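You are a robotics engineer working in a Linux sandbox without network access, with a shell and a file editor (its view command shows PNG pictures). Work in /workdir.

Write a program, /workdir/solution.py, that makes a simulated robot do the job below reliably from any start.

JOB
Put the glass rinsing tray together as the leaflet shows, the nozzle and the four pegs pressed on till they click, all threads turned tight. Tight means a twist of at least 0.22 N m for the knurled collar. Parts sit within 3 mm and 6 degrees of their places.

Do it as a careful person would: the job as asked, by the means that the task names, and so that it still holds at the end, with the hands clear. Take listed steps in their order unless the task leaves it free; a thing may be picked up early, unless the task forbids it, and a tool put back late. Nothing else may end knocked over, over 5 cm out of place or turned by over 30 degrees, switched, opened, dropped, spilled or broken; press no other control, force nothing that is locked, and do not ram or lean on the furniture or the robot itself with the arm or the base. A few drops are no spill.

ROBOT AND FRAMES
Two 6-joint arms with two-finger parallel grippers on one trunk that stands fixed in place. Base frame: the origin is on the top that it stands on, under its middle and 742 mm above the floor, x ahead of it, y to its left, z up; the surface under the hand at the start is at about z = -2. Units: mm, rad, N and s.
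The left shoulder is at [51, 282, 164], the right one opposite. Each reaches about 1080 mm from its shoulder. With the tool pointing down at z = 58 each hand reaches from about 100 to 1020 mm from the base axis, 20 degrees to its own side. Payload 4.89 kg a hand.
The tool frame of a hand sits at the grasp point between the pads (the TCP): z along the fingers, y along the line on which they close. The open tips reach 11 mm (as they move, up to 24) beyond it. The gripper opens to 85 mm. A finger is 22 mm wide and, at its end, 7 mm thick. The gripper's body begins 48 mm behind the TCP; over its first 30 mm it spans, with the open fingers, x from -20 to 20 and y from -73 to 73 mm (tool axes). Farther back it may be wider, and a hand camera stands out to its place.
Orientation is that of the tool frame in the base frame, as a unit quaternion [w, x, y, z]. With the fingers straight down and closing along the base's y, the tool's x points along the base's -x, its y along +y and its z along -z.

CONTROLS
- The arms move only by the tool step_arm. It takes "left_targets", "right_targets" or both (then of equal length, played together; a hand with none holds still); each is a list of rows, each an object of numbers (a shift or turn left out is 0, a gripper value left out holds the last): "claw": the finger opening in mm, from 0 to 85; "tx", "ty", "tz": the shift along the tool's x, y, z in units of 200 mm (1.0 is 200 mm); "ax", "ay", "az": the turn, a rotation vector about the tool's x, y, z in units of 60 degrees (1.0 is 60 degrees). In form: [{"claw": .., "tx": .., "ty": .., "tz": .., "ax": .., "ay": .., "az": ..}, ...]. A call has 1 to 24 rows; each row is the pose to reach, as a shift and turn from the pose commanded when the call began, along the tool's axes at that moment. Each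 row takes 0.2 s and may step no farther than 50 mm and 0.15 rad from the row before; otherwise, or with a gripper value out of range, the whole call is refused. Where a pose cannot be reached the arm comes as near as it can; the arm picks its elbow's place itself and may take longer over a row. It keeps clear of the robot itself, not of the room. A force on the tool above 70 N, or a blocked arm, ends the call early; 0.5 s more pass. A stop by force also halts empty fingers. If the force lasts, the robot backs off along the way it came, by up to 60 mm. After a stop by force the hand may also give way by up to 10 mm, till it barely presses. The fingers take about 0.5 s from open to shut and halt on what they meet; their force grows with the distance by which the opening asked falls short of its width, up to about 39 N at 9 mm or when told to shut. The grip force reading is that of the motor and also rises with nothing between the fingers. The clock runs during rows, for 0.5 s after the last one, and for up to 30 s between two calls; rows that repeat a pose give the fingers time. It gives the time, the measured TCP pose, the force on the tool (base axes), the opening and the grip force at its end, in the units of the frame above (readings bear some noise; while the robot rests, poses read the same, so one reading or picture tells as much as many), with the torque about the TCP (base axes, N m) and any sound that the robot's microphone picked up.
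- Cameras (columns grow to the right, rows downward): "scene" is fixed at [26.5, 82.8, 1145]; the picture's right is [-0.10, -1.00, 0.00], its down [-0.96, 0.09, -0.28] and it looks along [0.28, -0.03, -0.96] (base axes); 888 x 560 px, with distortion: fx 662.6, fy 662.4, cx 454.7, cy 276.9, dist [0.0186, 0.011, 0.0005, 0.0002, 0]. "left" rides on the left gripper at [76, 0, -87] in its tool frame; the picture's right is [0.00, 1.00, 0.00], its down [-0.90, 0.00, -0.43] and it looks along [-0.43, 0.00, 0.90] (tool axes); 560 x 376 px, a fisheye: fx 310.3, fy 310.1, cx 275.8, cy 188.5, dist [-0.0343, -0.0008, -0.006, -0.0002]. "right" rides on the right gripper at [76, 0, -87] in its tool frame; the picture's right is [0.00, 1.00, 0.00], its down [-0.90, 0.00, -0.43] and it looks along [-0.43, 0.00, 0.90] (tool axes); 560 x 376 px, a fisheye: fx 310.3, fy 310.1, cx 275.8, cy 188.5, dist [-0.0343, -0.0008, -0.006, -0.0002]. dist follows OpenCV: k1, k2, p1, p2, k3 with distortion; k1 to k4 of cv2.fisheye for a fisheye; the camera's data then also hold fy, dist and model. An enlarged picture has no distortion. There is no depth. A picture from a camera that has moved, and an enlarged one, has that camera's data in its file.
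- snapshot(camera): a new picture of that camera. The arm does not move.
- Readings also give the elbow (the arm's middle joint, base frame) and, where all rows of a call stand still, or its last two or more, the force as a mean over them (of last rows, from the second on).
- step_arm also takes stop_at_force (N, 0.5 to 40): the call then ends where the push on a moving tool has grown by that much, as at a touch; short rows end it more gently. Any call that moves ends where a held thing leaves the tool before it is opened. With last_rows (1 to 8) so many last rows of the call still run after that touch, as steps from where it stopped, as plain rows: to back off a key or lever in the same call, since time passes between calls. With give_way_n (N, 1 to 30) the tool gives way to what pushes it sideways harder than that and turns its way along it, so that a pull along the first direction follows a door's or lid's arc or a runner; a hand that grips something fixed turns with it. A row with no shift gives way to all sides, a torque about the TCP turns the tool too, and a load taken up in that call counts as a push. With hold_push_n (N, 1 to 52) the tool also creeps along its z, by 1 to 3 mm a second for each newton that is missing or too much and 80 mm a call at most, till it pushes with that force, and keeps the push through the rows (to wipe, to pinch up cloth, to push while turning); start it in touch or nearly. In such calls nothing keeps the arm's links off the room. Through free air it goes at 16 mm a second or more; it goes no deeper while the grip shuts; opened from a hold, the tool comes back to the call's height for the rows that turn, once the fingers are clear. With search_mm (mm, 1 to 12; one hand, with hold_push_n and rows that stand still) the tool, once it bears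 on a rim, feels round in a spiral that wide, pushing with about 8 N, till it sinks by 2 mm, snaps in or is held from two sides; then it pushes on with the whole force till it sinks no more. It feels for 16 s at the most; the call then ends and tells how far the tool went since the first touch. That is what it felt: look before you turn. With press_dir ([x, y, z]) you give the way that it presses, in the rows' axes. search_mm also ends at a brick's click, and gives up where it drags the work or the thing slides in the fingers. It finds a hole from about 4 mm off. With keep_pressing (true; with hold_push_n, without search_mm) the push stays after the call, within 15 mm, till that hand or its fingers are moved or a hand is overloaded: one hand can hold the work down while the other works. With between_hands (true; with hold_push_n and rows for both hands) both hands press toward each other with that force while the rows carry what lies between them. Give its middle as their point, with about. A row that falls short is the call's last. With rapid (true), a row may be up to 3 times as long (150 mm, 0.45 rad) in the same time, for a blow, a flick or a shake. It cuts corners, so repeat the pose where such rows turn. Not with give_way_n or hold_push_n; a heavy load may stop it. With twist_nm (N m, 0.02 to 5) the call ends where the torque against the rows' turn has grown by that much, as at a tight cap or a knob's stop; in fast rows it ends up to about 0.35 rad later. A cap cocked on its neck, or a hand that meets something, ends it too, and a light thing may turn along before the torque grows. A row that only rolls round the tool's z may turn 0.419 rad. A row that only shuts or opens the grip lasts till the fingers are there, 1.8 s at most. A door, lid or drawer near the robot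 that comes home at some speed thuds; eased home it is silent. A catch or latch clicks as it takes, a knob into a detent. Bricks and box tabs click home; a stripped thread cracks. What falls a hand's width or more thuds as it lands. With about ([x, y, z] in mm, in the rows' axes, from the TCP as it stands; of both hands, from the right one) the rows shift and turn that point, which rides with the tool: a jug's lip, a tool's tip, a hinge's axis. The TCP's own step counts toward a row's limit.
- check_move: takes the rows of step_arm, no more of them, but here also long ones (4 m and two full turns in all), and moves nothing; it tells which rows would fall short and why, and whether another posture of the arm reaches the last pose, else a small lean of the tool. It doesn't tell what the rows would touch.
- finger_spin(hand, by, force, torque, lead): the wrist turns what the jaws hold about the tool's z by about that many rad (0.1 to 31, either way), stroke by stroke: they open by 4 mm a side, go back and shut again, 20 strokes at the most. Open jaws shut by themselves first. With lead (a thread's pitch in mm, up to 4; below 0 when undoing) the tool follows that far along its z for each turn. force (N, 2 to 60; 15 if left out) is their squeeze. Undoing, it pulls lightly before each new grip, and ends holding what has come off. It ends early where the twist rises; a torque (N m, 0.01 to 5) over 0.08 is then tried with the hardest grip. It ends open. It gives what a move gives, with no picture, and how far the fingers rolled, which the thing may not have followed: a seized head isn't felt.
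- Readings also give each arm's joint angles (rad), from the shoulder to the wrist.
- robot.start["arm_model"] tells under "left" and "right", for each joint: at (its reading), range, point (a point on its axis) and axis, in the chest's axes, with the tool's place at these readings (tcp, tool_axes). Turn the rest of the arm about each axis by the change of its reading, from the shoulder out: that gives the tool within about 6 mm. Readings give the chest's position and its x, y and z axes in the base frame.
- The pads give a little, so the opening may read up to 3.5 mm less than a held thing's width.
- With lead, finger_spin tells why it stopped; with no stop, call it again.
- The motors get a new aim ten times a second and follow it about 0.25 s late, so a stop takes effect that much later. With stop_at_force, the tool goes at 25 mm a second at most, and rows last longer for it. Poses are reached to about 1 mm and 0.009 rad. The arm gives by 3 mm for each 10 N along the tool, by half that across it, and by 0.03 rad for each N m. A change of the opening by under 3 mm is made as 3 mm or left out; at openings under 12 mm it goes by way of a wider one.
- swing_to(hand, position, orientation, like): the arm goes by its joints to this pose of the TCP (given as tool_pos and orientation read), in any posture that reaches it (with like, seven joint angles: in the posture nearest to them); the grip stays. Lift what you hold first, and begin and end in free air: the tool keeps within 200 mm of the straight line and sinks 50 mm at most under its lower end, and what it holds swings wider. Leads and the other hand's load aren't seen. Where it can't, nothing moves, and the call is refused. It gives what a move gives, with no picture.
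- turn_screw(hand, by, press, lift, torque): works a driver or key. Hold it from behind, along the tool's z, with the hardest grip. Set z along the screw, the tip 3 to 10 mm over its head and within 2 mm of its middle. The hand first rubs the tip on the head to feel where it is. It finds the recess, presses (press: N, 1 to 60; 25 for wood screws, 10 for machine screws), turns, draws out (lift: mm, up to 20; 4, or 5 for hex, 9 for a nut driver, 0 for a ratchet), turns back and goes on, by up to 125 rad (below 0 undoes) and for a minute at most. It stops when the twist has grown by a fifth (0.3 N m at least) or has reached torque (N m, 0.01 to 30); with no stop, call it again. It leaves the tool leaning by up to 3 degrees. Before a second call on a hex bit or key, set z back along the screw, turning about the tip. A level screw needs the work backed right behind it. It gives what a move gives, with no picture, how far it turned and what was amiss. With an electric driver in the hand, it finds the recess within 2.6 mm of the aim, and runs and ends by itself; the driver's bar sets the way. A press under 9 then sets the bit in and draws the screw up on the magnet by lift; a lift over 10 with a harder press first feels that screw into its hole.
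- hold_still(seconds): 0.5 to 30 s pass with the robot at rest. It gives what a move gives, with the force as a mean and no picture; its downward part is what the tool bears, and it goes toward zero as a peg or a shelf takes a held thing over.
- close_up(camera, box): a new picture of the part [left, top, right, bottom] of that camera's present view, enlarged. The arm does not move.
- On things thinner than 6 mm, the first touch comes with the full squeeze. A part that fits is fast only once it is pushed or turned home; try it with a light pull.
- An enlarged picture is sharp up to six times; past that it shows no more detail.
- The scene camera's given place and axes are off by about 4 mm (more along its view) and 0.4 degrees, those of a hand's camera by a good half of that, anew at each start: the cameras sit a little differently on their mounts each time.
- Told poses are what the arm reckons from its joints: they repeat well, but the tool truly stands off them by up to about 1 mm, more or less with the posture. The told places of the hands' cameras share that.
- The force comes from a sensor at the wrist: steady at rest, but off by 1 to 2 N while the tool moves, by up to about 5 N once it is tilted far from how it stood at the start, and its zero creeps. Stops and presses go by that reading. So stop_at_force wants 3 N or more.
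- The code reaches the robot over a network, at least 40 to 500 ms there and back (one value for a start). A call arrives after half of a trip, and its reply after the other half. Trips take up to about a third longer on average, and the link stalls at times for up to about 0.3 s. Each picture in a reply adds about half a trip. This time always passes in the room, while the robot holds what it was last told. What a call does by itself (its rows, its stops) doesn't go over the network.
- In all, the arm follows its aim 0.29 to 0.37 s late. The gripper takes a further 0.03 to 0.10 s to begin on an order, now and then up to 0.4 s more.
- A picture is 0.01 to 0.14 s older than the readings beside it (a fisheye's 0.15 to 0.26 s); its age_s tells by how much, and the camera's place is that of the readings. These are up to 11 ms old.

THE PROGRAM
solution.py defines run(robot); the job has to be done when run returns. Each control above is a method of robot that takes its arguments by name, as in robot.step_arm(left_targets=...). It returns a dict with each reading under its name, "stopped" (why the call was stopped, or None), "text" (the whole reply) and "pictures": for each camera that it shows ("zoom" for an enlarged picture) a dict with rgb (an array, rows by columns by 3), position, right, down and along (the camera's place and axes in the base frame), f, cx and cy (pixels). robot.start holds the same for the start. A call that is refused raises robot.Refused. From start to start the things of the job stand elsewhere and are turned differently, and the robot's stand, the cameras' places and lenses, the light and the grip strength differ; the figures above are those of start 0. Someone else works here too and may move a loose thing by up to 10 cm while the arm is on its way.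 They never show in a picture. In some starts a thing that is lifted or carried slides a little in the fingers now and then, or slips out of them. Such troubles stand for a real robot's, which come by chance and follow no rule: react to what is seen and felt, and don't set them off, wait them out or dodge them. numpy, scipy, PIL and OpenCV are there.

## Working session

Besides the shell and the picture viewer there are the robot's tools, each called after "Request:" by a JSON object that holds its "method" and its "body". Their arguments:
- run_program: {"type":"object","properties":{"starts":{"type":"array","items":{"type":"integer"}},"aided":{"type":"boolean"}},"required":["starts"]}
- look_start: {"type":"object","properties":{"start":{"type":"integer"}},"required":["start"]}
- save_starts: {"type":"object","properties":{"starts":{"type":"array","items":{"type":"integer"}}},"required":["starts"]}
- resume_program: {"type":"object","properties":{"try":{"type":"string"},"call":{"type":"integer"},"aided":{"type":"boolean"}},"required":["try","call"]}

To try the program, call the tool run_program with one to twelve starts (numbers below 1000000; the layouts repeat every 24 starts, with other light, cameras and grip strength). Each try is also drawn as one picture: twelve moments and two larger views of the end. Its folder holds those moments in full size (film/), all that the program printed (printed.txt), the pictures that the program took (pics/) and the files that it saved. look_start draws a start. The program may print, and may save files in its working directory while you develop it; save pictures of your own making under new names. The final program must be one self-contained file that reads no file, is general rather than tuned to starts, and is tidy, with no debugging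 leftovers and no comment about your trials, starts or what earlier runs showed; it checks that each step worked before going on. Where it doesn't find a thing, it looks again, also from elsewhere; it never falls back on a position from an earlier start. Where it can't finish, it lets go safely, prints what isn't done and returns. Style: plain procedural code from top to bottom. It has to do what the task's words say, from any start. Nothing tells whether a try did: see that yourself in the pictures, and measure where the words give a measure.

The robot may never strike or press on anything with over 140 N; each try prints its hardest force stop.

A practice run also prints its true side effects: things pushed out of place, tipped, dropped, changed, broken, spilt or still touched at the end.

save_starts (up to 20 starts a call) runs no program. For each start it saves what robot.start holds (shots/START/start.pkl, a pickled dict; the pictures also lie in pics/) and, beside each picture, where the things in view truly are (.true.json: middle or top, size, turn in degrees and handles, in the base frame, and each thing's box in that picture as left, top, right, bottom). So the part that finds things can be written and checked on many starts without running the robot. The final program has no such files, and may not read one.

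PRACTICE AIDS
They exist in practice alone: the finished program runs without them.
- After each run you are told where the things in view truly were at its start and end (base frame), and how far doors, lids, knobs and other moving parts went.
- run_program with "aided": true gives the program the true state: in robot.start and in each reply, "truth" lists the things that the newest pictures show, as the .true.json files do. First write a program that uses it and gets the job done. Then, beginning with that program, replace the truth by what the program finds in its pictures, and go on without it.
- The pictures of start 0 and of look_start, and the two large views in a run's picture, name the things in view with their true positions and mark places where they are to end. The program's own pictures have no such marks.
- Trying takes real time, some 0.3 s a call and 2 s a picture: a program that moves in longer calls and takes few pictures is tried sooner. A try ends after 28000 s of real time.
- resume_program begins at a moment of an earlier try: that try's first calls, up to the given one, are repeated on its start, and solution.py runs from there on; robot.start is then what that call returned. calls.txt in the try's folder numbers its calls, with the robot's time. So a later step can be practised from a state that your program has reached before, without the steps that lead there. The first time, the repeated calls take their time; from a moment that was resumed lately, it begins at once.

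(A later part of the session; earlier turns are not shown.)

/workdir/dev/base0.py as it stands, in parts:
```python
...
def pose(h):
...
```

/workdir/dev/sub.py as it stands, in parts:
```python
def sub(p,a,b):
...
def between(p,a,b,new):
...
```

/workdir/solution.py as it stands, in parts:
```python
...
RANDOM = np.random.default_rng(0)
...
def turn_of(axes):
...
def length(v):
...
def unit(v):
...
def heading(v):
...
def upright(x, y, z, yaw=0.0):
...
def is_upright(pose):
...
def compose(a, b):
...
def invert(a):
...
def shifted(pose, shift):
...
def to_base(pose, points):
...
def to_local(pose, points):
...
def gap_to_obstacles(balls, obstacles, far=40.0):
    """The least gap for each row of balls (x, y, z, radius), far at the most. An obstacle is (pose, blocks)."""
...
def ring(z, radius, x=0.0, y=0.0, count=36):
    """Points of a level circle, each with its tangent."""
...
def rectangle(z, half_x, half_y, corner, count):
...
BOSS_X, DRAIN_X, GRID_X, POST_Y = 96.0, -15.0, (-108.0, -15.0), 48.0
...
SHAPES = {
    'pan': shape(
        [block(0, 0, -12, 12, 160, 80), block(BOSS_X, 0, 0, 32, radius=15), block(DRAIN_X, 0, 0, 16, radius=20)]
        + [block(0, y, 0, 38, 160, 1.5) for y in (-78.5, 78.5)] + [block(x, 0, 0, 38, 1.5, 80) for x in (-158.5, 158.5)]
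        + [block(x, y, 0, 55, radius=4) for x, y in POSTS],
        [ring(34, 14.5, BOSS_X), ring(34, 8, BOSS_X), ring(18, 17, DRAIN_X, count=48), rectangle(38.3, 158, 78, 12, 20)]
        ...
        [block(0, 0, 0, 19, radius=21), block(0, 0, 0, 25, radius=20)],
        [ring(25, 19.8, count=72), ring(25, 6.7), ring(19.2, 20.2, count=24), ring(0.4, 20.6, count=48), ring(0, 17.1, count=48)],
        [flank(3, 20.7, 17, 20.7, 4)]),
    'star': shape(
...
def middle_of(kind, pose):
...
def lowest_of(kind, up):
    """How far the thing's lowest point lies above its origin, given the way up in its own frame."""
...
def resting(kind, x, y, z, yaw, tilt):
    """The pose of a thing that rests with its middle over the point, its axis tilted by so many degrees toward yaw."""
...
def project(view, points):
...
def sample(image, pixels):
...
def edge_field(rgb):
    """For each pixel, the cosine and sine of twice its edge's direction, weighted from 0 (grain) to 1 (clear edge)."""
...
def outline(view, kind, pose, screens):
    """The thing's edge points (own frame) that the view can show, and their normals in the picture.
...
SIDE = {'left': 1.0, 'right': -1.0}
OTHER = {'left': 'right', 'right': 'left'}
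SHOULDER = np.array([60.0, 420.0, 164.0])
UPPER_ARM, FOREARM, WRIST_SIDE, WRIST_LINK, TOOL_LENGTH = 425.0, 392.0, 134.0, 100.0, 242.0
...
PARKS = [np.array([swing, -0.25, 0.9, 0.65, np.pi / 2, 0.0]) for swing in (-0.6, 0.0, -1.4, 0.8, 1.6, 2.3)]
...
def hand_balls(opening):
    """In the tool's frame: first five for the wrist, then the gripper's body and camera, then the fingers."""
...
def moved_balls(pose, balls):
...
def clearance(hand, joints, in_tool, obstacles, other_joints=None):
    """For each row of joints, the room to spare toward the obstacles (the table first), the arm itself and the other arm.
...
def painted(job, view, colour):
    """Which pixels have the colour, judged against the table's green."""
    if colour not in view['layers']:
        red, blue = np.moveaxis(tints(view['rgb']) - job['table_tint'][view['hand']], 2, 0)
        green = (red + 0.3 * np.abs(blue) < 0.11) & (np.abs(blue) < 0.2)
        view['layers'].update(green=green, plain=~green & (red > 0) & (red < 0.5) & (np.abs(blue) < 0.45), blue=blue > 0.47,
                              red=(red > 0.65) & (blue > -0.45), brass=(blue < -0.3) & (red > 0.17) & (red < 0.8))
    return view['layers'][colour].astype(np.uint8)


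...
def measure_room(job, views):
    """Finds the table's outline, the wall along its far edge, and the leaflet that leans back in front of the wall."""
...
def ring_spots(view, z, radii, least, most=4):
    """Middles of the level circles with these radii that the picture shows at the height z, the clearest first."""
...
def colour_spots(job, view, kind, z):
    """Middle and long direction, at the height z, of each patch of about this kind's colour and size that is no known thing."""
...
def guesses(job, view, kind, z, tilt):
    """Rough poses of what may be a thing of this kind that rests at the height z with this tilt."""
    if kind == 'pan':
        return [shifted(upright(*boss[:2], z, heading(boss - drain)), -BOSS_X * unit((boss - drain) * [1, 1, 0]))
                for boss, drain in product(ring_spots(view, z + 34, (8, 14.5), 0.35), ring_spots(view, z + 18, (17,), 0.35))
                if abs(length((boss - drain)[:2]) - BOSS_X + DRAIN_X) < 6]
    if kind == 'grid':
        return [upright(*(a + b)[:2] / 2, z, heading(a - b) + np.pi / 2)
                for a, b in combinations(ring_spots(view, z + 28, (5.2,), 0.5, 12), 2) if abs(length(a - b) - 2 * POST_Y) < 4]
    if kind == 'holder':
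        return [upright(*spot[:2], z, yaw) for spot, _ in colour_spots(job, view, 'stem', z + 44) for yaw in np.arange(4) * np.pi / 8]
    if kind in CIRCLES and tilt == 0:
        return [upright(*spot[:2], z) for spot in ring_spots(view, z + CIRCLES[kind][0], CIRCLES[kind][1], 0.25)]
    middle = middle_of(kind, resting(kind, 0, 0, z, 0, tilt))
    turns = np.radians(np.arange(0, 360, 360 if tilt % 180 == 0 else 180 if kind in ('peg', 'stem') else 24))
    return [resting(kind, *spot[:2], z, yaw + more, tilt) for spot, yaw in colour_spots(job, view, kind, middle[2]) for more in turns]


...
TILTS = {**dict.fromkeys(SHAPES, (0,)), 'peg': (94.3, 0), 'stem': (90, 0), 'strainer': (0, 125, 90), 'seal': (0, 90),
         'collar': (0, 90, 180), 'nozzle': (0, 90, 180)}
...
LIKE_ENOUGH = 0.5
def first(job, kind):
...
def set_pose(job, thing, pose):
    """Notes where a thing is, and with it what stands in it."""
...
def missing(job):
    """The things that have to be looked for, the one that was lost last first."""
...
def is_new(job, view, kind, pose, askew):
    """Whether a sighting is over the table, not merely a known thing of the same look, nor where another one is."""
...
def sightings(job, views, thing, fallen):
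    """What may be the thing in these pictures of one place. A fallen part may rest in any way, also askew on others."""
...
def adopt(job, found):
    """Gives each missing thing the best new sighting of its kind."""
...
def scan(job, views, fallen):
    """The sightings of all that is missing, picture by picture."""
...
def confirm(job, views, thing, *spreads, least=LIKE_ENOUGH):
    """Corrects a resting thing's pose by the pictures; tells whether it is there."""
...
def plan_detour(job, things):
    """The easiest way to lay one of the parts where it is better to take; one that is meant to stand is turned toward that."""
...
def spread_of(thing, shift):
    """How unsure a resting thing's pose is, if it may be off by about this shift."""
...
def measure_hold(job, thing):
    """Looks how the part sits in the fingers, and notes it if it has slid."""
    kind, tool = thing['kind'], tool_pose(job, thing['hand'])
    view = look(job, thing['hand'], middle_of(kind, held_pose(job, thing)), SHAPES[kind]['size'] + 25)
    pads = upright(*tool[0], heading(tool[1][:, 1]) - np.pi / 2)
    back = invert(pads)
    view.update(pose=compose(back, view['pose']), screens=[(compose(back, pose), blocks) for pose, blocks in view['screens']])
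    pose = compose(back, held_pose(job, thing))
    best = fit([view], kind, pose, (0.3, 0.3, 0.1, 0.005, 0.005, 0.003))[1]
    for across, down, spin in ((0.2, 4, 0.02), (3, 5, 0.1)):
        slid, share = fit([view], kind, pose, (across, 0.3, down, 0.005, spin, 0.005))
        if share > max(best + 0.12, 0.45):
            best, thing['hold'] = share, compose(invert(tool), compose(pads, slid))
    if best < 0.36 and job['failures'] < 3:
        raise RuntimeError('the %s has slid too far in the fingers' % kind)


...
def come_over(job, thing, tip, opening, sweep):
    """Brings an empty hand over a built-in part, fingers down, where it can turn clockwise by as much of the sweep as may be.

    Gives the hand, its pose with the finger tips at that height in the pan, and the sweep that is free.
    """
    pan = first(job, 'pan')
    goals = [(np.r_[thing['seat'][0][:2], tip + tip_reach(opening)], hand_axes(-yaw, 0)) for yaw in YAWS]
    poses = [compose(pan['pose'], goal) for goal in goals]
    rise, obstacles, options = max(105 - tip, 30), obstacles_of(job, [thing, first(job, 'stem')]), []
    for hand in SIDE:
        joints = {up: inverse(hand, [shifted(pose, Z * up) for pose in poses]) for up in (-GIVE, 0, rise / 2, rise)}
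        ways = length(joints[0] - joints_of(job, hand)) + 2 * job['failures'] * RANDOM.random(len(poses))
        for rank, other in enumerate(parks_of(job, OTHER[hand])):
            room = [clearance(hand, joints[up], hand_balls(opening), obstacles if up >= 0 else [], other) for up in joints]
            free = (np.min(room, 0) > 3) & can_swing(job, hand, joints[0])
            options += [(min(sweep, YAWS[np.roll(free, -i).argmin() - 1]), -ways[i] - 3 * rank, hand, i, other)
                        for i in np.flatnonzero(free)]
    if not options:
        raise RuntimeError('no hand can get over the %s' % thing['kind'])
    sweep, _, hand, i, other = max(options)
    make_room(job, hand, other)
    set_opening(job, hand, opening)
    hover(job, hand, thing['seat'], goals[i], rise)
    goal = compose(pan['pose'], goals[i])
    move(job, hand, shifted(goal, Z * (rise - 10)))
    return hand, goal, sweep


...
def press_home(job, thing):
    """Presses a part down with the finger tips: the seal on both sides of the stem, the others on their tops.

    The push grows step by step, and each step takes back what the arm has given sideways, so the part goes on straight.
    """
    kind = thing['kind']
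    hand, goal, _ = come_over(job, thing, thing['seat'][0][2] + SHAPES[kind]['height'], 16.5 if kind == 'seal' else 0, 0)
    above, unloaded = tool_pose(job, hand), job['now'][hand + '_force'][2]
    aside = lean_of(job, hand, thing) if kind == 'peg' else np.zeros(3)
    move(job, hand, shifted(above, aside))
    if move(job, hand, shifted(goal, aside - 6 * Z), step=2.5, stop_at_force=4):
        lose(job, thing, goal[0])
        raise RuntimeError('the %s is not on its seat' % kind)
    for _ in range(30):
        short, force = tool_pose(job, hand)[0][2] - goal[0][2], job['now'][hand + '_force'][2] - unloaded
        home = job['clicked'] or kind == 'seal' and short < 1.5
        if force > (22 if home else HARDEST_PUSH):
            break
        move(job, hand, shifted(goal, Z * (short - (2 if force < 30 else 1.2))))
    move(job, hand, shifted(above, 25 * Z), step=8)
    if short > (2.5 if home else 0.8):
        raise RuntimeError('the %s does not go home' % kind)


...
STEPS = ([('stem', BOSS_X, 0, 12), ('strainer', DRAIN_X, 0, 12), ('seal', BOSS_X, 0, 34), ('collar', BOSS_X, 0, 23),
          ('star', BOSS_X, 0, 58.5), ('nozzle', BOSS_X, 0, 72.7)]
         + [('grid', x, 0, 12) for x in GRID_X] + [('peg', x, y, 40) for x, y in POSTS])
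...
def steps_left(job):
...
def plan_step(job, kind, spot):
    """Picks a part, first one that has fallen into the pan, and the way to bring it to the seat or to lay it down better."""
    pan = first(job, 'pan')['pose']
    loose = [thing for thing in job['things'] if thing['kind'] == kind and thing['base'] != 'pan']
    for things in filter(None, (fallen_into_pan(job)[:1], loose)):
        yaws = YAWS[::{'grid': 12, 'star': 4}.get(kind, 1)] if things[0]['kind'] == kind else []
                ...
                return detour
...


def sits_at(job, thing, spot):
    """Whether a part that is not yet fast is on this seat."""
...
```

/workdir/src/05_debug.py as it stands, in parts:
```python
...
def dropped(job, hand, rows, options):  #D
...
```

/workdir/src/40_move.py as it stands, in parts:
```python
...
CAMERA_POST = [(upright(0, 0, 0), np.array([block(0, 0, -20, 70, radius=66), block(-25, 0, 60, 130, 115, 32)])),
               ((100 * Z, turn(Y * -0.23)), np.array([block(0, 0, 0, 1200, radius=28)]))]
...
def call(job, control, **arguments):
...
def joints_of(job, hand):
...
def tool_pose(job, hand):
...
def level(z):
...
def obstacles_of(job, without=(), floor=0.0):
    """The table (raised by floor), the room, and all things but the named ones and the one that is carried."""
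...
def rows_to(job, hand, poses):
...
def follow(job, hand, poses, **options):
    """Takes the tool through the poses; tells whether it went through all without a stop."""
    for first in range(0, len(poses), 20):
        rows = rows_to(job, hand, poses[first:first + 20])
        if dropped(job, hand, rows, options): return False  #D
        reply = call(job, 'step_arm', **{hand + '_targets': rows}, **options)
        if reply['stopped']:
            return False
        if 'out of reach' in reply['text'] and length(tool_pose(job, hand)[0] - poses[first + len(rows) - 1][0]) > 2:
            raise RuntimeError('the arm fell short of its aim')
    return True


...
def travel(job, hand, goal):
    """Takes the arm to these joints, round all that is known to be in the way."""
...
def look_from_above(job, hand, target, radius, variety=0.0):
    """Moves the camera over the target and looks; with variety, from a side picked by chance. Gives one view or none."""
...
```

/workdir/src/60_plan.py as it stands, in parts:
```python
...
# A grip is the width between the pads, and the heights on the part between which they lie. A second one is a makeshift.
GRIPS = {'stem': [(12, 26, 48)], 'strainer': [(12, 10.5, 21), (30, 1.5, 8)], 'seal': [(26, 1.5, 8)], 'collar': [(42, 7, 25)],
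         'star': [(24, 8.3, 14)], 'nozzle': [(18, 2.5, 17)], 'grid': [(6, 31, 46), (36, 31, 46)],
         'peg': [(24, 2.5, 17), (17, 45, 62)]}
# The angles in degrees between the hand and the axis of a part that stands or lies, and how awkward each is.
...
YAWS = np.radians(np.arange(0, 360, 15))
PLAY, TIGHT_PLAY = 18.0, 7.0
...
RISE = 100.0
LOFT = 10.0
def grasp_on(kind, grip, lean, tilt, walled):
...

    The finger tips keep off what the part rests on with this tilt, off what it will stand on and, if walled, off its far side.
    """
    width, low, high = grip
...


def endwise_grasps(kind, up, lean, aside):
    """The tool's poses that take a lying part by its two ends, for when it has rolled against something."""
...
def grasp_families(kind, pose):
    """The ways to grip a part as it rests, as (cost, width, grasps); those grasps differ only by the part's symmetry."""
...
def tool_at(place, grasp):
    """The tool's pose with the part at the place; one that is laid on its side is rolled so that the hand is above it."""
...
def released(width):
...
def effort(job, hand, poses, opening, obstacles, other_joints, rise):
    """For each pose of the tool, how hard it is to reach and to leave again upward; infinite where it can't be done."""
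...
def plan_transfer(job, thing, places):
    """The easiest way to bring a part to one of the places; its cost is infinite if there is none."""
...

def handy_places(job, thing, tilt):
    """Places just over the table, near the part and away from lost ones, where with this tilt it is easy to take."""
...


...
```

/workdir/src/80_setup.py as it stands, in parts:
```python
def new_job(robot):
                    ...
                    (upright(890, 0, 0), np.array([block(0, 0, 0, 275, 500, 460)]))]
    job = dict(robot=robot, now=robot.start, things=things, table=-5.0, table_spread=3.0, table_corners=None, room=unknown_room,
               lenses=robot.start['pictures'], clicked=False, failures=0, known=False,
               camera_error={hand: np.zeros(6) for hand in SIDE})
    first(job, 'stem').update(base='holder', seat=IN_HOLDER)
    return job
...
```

```bash
cd /workdir && rm -rf dev/src_030 && cp -r src dev/src_030 && cp solution.py /tmp/before.py && python3 - <<'E'
import glob
R={}
def r(f,n,t,k=1): R.setdefault(f,[]).append((n,k,t))
r('10',157,"""        [ring(25, 19.8, count=72), ring(25, 6.7), ring(19.2, 20.2, count=24), ring(0.4, 20.6, count=48),
         ring(0, 17.1, count=48)],""")
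r('20',39,"""        smooth = cv2.GaussianBlur(np.float32(view['rgb']), (0, 0), 0.8)
        view['layers'].update(field=edge_field(view['rgb']), smooth=smooth)""")
r('20',75,"""        hiding = screens + view['screens']
        points, normals = zip(*(outline(view, kind, compose(pose, seat), hiding) for kind, seat in parts))
        points = np.vstack([to_base(seat, own) for (_, seat), own in zip(parts, points)])
        if len(points) >= 20:
            seen.append((view, points, np.vstack(normals)))""",3)
r('30',67,"""        bend = np.arctan2(FOREARM * np.sin(q2), UPPER_ARM + FOREARM * np.cos(q2))
        q1 = np.arctan2((w * ahead).sum(1), w[:, 2]) - bend""")
r('30',99,"""        if half_x:
            rim = rectangle(0, half_x - r, half_y - r, 0, 5)
        else:
            rim = ring(0, radius - r, count=int(radius - r) // 2 + 1)
        balls += [np.c_[to_base(pose, rim[:, :3] + [x, y, height]), np.full(len(rim), r)]
                  for height in np.linspace(z - half_z + r, z + half_z - r, int(np.ceil(half_z / r)))]""",3)
r('30',121,'''    """For each row of joints, the room to spare toward the obstacles (the table first) and toward both arms.''')
r('30',154,'''    """The corners of the shortest clear way from start to goal over postures picked by chance, or None."""''')
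r('40',101,"""        shift, spin = following[0] - poses[-1][0], turn_of(following[1] @ poses[-1][1].T)
        if length(shift) > 44 * pace or length(spin) > 0.13 * pace:""")
r('40',161,"""    view = dict(rgb=np.ascontiguousarray(picture['rgb']), f=picture['f'], centre=np.r_[picture['cx'], picture['cy']],""")
r('40',186,'''    """Looks down on the target; with variety, from a side picked by chance. Gives one view or none."""''')
r('40',191,"""    costs = [4 * abs(slant - 0.2) + length(joints - now) + variety * RANDOM.random() for joints, slant in options]
    travel(job, hand, options[np.argmin(costs)][0])""")
r('45',31,"""        view['layers'].update(green=green, plain=~green & (red > 0) & (red < 0.5) & (np.abs(blue) < 0.45),
                              blue=blue > 0.47, red=(red > 0.65) & (blue > -0.45),
                              brass=(blue < -0.3) & (red > 0.17) & (red < 0.8))""",2)
r('45',46,"""        from_above = sample(painted(job, view, 'green'), project(view, points))
        green |= cv2.morphologyEx(from_above, cv2.MORPH_OPEN, np.ones((4, 4)))""")
r('45',56,"""            contrast = np.sum(np.sign(depth - depths[np.abs(depths - depth) < 12]))
            edges.append((contrast, (depth + 6) / np.cos(yaw), 0, yaw))""")
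r('45',81,"""    reach = int(max(radii)) + 2
    offsets = np.stack(np.meshgrid(*[np.arange(-reach, reach + 1)] * 2), -1)""")
r('45',91,'''    """Middle and long direction, at the height z, of each unknown patch of about this kind's colour and size."""''')
r('45',109,"""        bosses, drains = ring_spots(view, z + 34, (8, 14.5), 0.35), ring_spots(view, z + 18, (17,), 0.35)
        return [shifted(upright(*boss[:2], z, heading(boss - drain)), -BOSS_X * unit((boss - drain) * [1, 1, 0]))
                for boss, drain in product(bosses, drains) if abs(length((boss - drain)[:2]) - BOSS_X + DRAIN_X) < 6]
    if kind == 'grid':
        holes = ring_spots(view, z + 28, (5.2,), 0.5, 12)
        return [upright(*(a + b)[:2] / 2, z, heading(a - b) + np.pi / 2)
                for a, b in combinations(holes, 2) if abs(length(a - b) - 2 * POST_Y) < 4]
    if kind == 'holder':
        return [upright(*spot[:2], z, yaw)
                for spot, _ in colour_spots(job, view, 'stem', z + 44) for yaw in np.arange(4) * np.pi / 8]""",8)
r('45',121,"""    return [resting(kind, *spot[:2], z, yaw + more, tilt)
            for spot, yaw in colour_spots(job, view, kind, middle[2]) for more in turns]""")
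r('48',10,"""# The tilts in degrees at which things come to rest, the usual one first, and the heights at which fallen ones may lie.""")
r('48',56,"""    to_eye = np.c_[np.linspace(middle, eye, 30), np.zeros(30)][None]
    if (cv2.pointPolygonTest(job['table_corners'], middle[:2].tolist(), True) < -15
            or gap_to_obstacles(to_eye, job['room'] + CAMERA_POST) < -5):""",2)
r('48',74,"""    sunk = gap_to_obstacles(corners[None], others + [level(job['table'])]) <= -5
    return gap < 10 and (gap > -5 or may_overlap) and not sunk""")
r('48',98,"""    for seen in sorted((seen for seen in found if seen['merit'] > LIKE_ENOUGH), key=lambda seen: -seen['merit']):
        thing = next((thing for thing in missing(job) if thing['kind'] == seen['kind']), None)
        if thing and is_new(job, seen['view'], seen['kind'], seen['pose'], seen['askew']):""",3)
r('48',130,'''    """Looks closely, from three sides, at what may be a missing thing, to learn whether it is and how it rests."""''')
r('60',6,"""GRIPS = {'stem': [(12, 26, 48)], 'strainer': [(12, 10.5, 21), (30, 1.5, 8)], 'seal': [(26, 1.5, 8)],
         'collar': [(42, 7, 25)], 'star': [(24, 8.3, 14)], 'nozzle': [(18, 2.5, 17)],
         'grid': [(6, 31, 46), (36, 31, 46)], 'peg': [(24, 2.5, 17), (17, 45, 62)]}""",3)
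r('60',23,"""    The finger tips keep off what the part rests on with this tilt, off what it will stand on and, if walled, off its
    far side.""")
r('60',28,"""    floors = ([(Z, low)] * (abs(lean) < 70) + [(up, lowest_of(kind, up) + 2)] * (tilt > 0)
              + [(side, 2 - width / 2)] * walled)""")
r('60',50,'''    """The ways to grip a part as it rests, as (cost, width, grasps); those grasps differ only by its symmetry."""''')
r('60',58,"""            grasps = [compose(upright(0, 0, 0, yaw), grasp) for yaw in yaws if grasp]
            families.append((5 * rank + cost + extra, grip[0], grasps))
    height, blocks = SHAPES[kind]['height'], SHAPES[kind]['blocks']
    if 0 < tilt < 150:
        families += [(9 + 2 * abs(lean) + abs(aside) / 4, height, endwise_grasps(kind, pose[1][2], lean, aside))
                     for lean, aside in product((0, -0.45, 0.45), (0, -5, 5, -8.5, 8.5))]
    return [(cost, width, grasps) for cost, width, grasps in families
            if grasps and gap_to_obstacles(hand_balls(width + 3)[None], [(invert(grasps[0]), blocks)]) > -1.5]""",6)
r('60',67,'''    """The tool's pose with the part at the place; one that is laid on its side is rolled so the hand is above it."""''')
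r('60',103,"""        hands = np.array([moved_balls(compose(pose, grasp), hand_balls(opening)) for grasp in grasps])
        fitting = gap_to_obstacles(hands, obstacles) > 0""",2)
r('60',116,"""            goals = [tool_at(place, grasp) for place in places]
            total = cost + effort(job, hand, goals, released(width), obstacles, other, RISE)""")
r('60',126,"""    kind, size, obstacles = thing['kind'], SHAPES[thing['kind']]['size'], obstacles_of(job, [thing])
    spots = [np.array([x, y, job['table'] + LOFT]) for x, y in product(range(150, 600, 40), range(-560, 561, 40))
             if cv2.pointPolygonTest(job['table_corners'], (x, y), True) > 90
             and length(SHOULDER[:2] - (x, abs(y))) > 220
             and all(length(lost['lost_at'][:2] - (x, y)) > size + 80 for lost in missing(job))]
    spots = sorted((spot for spot in spots if gap_to_obstacles(np.r_[spot, size][None, None], obstacles[1:]) > 20),
                   key=lambda spot: length(spot - middle_of(kind, thing['pose'])))
    if not spots:
        return []
    places = [resting(kind, *spot, yaw, tilt) for spot in spots for yaw in YAWS[::2]]
    _, width, grasps = grasp_families(kind, resting(kind, 0, 0, 0, 0, tilt))[0]
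    poses = [compose(place, grasps[0]) for place in places]
    costs = np.min([effort(job, hand, poses, width + PLAY + 16, obstacles, PARKS[0], RISE) for hand in SIDE], 0)""",11)
r('60',141,'''    """The easiest way to lay one of the parts where it is better to take; a toppled one is turned toward standing."""''')
r('60',145,"""        plan = cheapest(plan_transfer(job, thing, handy_places(job, thing, goal)) for thing in things)""")
r('70',27,"""        return False
    views = look_from_above(job, hand, middle, 170, 6) or views
    if not confirm(job, views, thing, spread_of(thing, 45), spread_of(thing, 4)):""")
r('70',73,"""    view.update(pose=compose(back, view['pose']),
                screens=[(compose(back, pose), blocks) for pose, blocks in view['screens']])""")
r('70',115,"""        goals, other = [tool_at(place, grasp) for place in places], joints_of(job, OTHER[hand])
        costs = effort(job, hand, goals, released(thing['width']), obstacles_of(job), other, RISE)""",2)
r('70',125,"""# The heights in the pan of a part's foot: where it meets its hole or pin, and between which it rests once it is on.""")
r('70',184,'''    """Brings an empty hand over a built-in part, where it can turn clockwise by as much of the sweep as may be.''')
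r('70',196,"""            room = [clearance(hand, joints[up], hand_balls(opening), obstacles if up >= 0 else [], other)
                    for up in joints]""")
r('70',227,"""    kind = thing['kind']
    top = thing['seat'][0][2] + SHAPES[kind]['height']
    hand, goal, _ = come_over(job, thing, top, 16.5 if kind == 'seal' else 0, 0)""",2)
r('90',14,"""    return [step for step in STEPS if not any(
        thing['kind'] == step[0] and thing['fast'] and sits_at(job, thing, step[1:]) for thing in job['things'])]""",2)
r('90',27,"""    pan = first(job, 'pan')['pose']
    return [thing for thing in job['things'] if thing['kind'] in GRIPS and thing['base'] is None
            and np.all(np.abs(to_local(pan, middle_of(thing['kind'], thing['pose']))[:2]) < (160, 80))]""",2)
r('90',32,'''    """Picks a part, first one that has fallen into the pan, and the way to bring it to the seat or a better place."""''')
r('90',38,"""        plan = cheapest(plan_transfer(job, thing, places) for thing in things)
        toppled = TILTS[kind][0] == 0 and not is_upright(things[0]['pose'])
        awkward = plan['cost'] > (7 + job['failures'] if kind == 'peg' else 30) or plan['width'] != GRIPS[kind][0][0]
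        if toppled or awkward:""",3)
r('90',179,"""    undone = ', '.join(step[0] for step in steps_left(job))
    print('Not done: ' + undone if undone else 'The tray is put together.')""")
for f,L in R.items():
    p=glob.glob('src/%s_*.py'%f)[0];T=open(p).read().split('\n')
    for n,k,t in sorted(L,reverse=True):
        if k>1: print(f,n,'|',T[n-1].strip()[:50],'...',T[n+k-2].strip()[:50])
        T[n-1:n-1+k]=t.split('\n')
    open(p,'w').write('\n'.join(T))
exec(open('dev/sub.py').read())
sub('60_plan.py','def handy_places',"def cheapest(plans):\n    return min(plans, key=lambda plan: plan['cost'])\n\n\ndef handy_places")
between('80_setup.py',"    job = dict(robot=robot","    first(job, 'stem').update","""    job = dict(robot=robot, now=robot.start, things=things, known=False, clicked=False, failures=0,
               table=-5.0, table_spread=3.0, table_corners=None, room=unknown_room,
               lenses=robot.start['pictures'], camera_error={hand: np.zeros(6) for hand in SIDE})
""")
between('40_move.py',"    for first in range(0, len(poses), 20):","            raise RuntimeError('the arm fell short","""    for batch in (poses[i:i + 20] for i in range(0, len(poses), 20)):
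        rows = rows_to(job, hand, batch)
        if dropped(job, hand, rows, options): return False  #D
        reply = call(job, 'step_arm', **{hand + '_targets': rows}, **options)
        if reply['stopped']:
            return False
        if 'out of reach' in reply['text'] and length(tool_pose(job, hand)[0] - batch[-1][0]) > 2:
""")
E
python3 dev/build.py final; python3 dev/lint.py solution.py 120; sed -n '/^def handy_places/,/^def plan_detour/p' src/60_plan.py | head -8; head -30 dev/plan_test.py
```

```text
20 75 | points, normals = zip(*(outline(view, kind, compos ... seen.append((view, np.vstack([to_base(seat, own) f
30 99 | rim = rectangle(0, half_x - r, half_y - r, 0, 5) i ... for level in np.linspace(z - half_z + r, z + half_
45 109 | return [shifted(upright(*boss[:2], z, heading(boss ... return [upright(*spot[:2], z, yaw) for spot, _ in 
45 31 | view['layers'].update(green=green, plain=~green &  ... red=(red > 0.65) & (blue > -0.45), brass=(blue < -
48 98 | for seen in sorted(found, key=lambda seen: -seen[' ... if thing and seen['merit'] > LIKE_ENOUGH and is_ne
48 56 | if (cv2.pointPolygonTest(job['table_corners'], mid ... or gap_to_obstacles(np.c_[np.linspace(middle, eye,
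60 126 | kind, middle, obstacles = thing['kind'], middle_of ... costs = np.min([effort(job, hand, poses, width + P
60 103 | balls = hand_balls(opening) ... fitting = gap_to_obstacles(np.array([moved_balls(c
60 58 | families.append((5 * rank + cost + extra, grip[0], ... if grasps and gap_to_obstacles(hand_balls(width + 
60 6 | GRIPS = {'stem': [(12, 26, 48)], 'strainer': [(12, ... 'peg': [(24, 2.5, 17), (17, 45, 62)]}
70 227 | kind = thing['kind'] ... hand, goal, _ = come_over(job, thing, thing['seat'
70 115 | costs = effort(job, hand, [tool_at(place, grasp) f ... joints_of(job, OTHER[hand]), RISE)
90 38 | plan = min((plan_transfer(job, thing, places) for  ... if toppled or plan['cost'] > (7 + job['failures'] 
90 27 | return [thing for thing in job['things'] if thing[ ... and np.all(np.abs(to_local(first(job, 'pan')['pose
90 14 | return [step for step in STEPS ... if not any(thing['kind'] == step[0] and thing['fas
1768 lines
lines 1768 over 120 []
def handy_places(job, thing, tilt):
    """Places just over the table, near the part and away from lost ones, where with this tilt it is easy to take."""
    kind, size, obstacles = thing['kind'], SHAPES[thing['kind']]['size'], obstacles_of(job, [thing])
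    spots = [np.array([x, y, job['table'] + LOFT]) for x, y in product(range(150, 600, 40), range(-560, 561, 40))
             if cv2.pointPolygonTest(job['table_corners'], (x, y), True) > 90
             and length(SHOULDER[:2] - (x, abs(y))) > 220
             and all(length(lost['lost_at'][:2] - (x, y)) > size + 80 for lost in missing(job))]
    spots = sorted((spot for spot in spots if gap_to_obstacles(np.r_[spot, size][None, None], obstacles[1:]) > 20),
exec(open('/workdir/dev/load.py').read())
exec(open('/workdir/src/90_run.py').read())
import time
from multiprocessing import Pool
cv2.setNumThreads(1)
def make_job(s):
    import os
    f=f'/workdir/dev/cache/job{s}.pkl'
    job=pickle.load(open(f,'rb'))
    for t in job['things']: t.update(fast=False)
    job['failures']=0
    return job
def lose(*a): pass
def joints_of(job,h): return job.get('q'+h,PARKS[0])
def d(pl): return '%s%.0f/%.0f/%.0f'%(pl['hand'][0],[tuple(q) for q in PARKS].index(tuple(pl['other'])),np.degrees(np.arctan2(pl['grasp'][1][2,0],-pl['grasp'][1][2,2])),pl['cost'])+'*'*int(pl['width']!=GRIPS[pl['thing']['kind']][0][0])
def pp(h,a,b,*sc): return plan_path(h,a,b,12,sc) or plan_path(h,a,b,3,sc)
def paths(job,pl):
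    h,t=pl['hand'],pl['thing'];w=pl['width'];g=compose(t['pose'],pl['grasp'])
    J=inverse(h,[backed_off(g,APPROACH),shifted(g,50*Z),shifted(tool_at(pl['place'],pl['grasp']),Z*(50 if pl['seat'] is None else FITS[t['kind']][0]+25-pl['seat'][0][2]))])
    o='';a,b=joints_of(job,h),joints_of(job,OTHER[h]);job['q'+h]=J[2];job['q'+OTHER[h]]=pl['other'];job['q'+h]=parks_of(job,h)[0];job['q'+OTHER[h]]=parks_of(job,OTHER[h])[0]
    if pp(OTHER[h],b,pl['other'],hand_balls(85),obstacles_of(job,floor=40),a) is None:o+='!P'
    if pp(h,a,J[0],hand_balls(pl['opening']),obstacles_of(job,floor=40),pl['other']) is None:o+='!A'
    if pp(h,J[1],J[2],np.vstack([hand_balls(w),load_balls(t['kind'],invert(pl['grasp']))]),obstacles_of(job,[t],floor=40),pl['other']) is None:o+='!B'
    return o
def one(s):
    job=make_job(s);t0=time.time()
    out='%d'%(s%24)
    steps=list(STEPS)
    while steps:
        st=next_step(job,steps);steps.remove(st);k,*spot=st
```

```bash
cd /workdir && sed -i 's/st=next_step(job,steps);steps.remove(st)/globals()["steps_left"]=lambda j:steps;st=next_step(job);steps.remove(st)/; s/t.update(fast=False)/t.update(fast=False,lost_at=X,lost_when=0,lifted=0)/' dev/plan_test.py && cat > dev/same.py <<'E'
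"""same.py A.py : prints a fingerprint of finding and planning on recorded views"""
import sys,pickle,hashlib
exec(open(sys.argv[1]).read())
f=open('/workdir/runs/029_start135/views.pkl','rb');V=[]
for i in range(112):
    v=pickle.load(f);v['rgb']=cv2.imdecode(v['rgb'],1);V.append(dict(v,layers={}))
job=pickle.load(open('/workdir/runs/029_start135/job_115.pkl','rb'))
for t in job['things']: t.update(lost_at=350*X,lost_when=0,lifted=0)
def joints_of(j,h): return PARKS[0]
job['now']={'clock':0}
def H(n,x): print(n,hashlib.md5(repr(x).encode()).hexdigest()[:8],end='; ')
np.set_printoptions(precision=4,suppress=True)
measure_room(job,V[:22]);H('room',job['room'])
for t in job['things']: set_pose(job,t,None)
adopt(job,scan(job,V[:22],False));H('scan',[t['pose'] for t in job['things']]);print(len(missing(job)),end='; ')
for s in STEPS[::2]+STEPS[1:6:2]:
    p=plan_step(job,s[0],s[1:]);H(s[0],(round(p['cost'],4),p['grasp'],p['place']))
n=first(job,'nozzle');n['pose']=None;adopt(job,sightings(job,V[109:112],n,True));H('fallen',n['pose'])
n['pose']=shifted(n['pose'],40*X);p=plan_detour(job,[n]);H('detour',(round(p['cost'],4),p['grasp'],p['place']));print()
E
(OMP_NUM_THREADS=1 python3 dev/same.py /tmp/before.py > /tmp/s1 2>&1 & OMP_NUM_THREADS=1 python3 dev/same.py solution.py > /tmp/s2 2>&1; wait); cat /tmp/s1 /tmp/s2; sed -n '/^def check_from_above/,/^def held_pose/p' src/70_handle.py
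```

```text
room 2129524b; scan c2b3f4fd; 0; stem 29e9ee86; seal 46e3975e; star db5f15cf; grid 64c02d60; peg a480ea13; peg 79245ed3; strainer 9a2aaafd; collar fdbd93a3; nozzle 13c2d02e; fallen 6adf97f8; Traceback (most recent call last):
  File "/workdir/dev/same.py", line 19, in <module>
    n['pose']=shifted(n['pose'],40*X);p=plan_detour(job,[n]);H('detour',(round(p['cost'],4),p['grasp'],p['place']));print()
              ~~~~~~~^^^^^^^^^^^^^^^^
  File "<string>", line 60, in shifted
TypeError: 'NoneType' object is not subscriptable
room 2129524b; scan c2b3f4fd; 0; stem 29e9ee86; seal 46e3975e; star db5f15cf; grid 64c02d60; peg a480ea13; peg 79245ed3; strainer 9a2aaafd; collar fdbd93a3; nozzle 13c2d02e; fallen 6adf97f8; Traceback (most recent call last):
  File "/workdir/dev/same.py", line 19, in <module>
    n['pose']=shifted(n['pose'],40*X);p=plan_detour(job,[n]);H('detour',(round(p['cost'],4),p['grasp'],p['place']));print()
              ~~~~~~~^^^^^^^^^^^^^^^^
  File "<string>", line 60, in shifted
TypeError: 'NoneType' object is not subscriptable
def check_from_above(job, hand, thing, variety=0.0):
    """Tells whether a thing is still where it was. If not, it counts as missing; the pan is found again at once."""
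    middle = middle_of(thing['kind'], thing['pose'])
    views = look_from_above(job, hand, middle, 130, variety)
    if not views or confirm(job, views, thing, spread_of(thing, 3)):
        return True
    if thing['kind'] != 'pan':
        lose(job, thing, middle)
        return False
    views = look_from_above(job, hand, middle, 170, 6) or views
    if not confirm(job, views, thing, spread_of(thing, 45), spread_of(thing, 4)):
        raise RuntimeError('the pan is not where it was')
    return False


def held_pose(job, thing):
```

```bash
cd /workdir && cp solution.py dev/final_030.py; python3 dev/build.py dev fails=8 drop=0.4
```

```text
1860 lines
```

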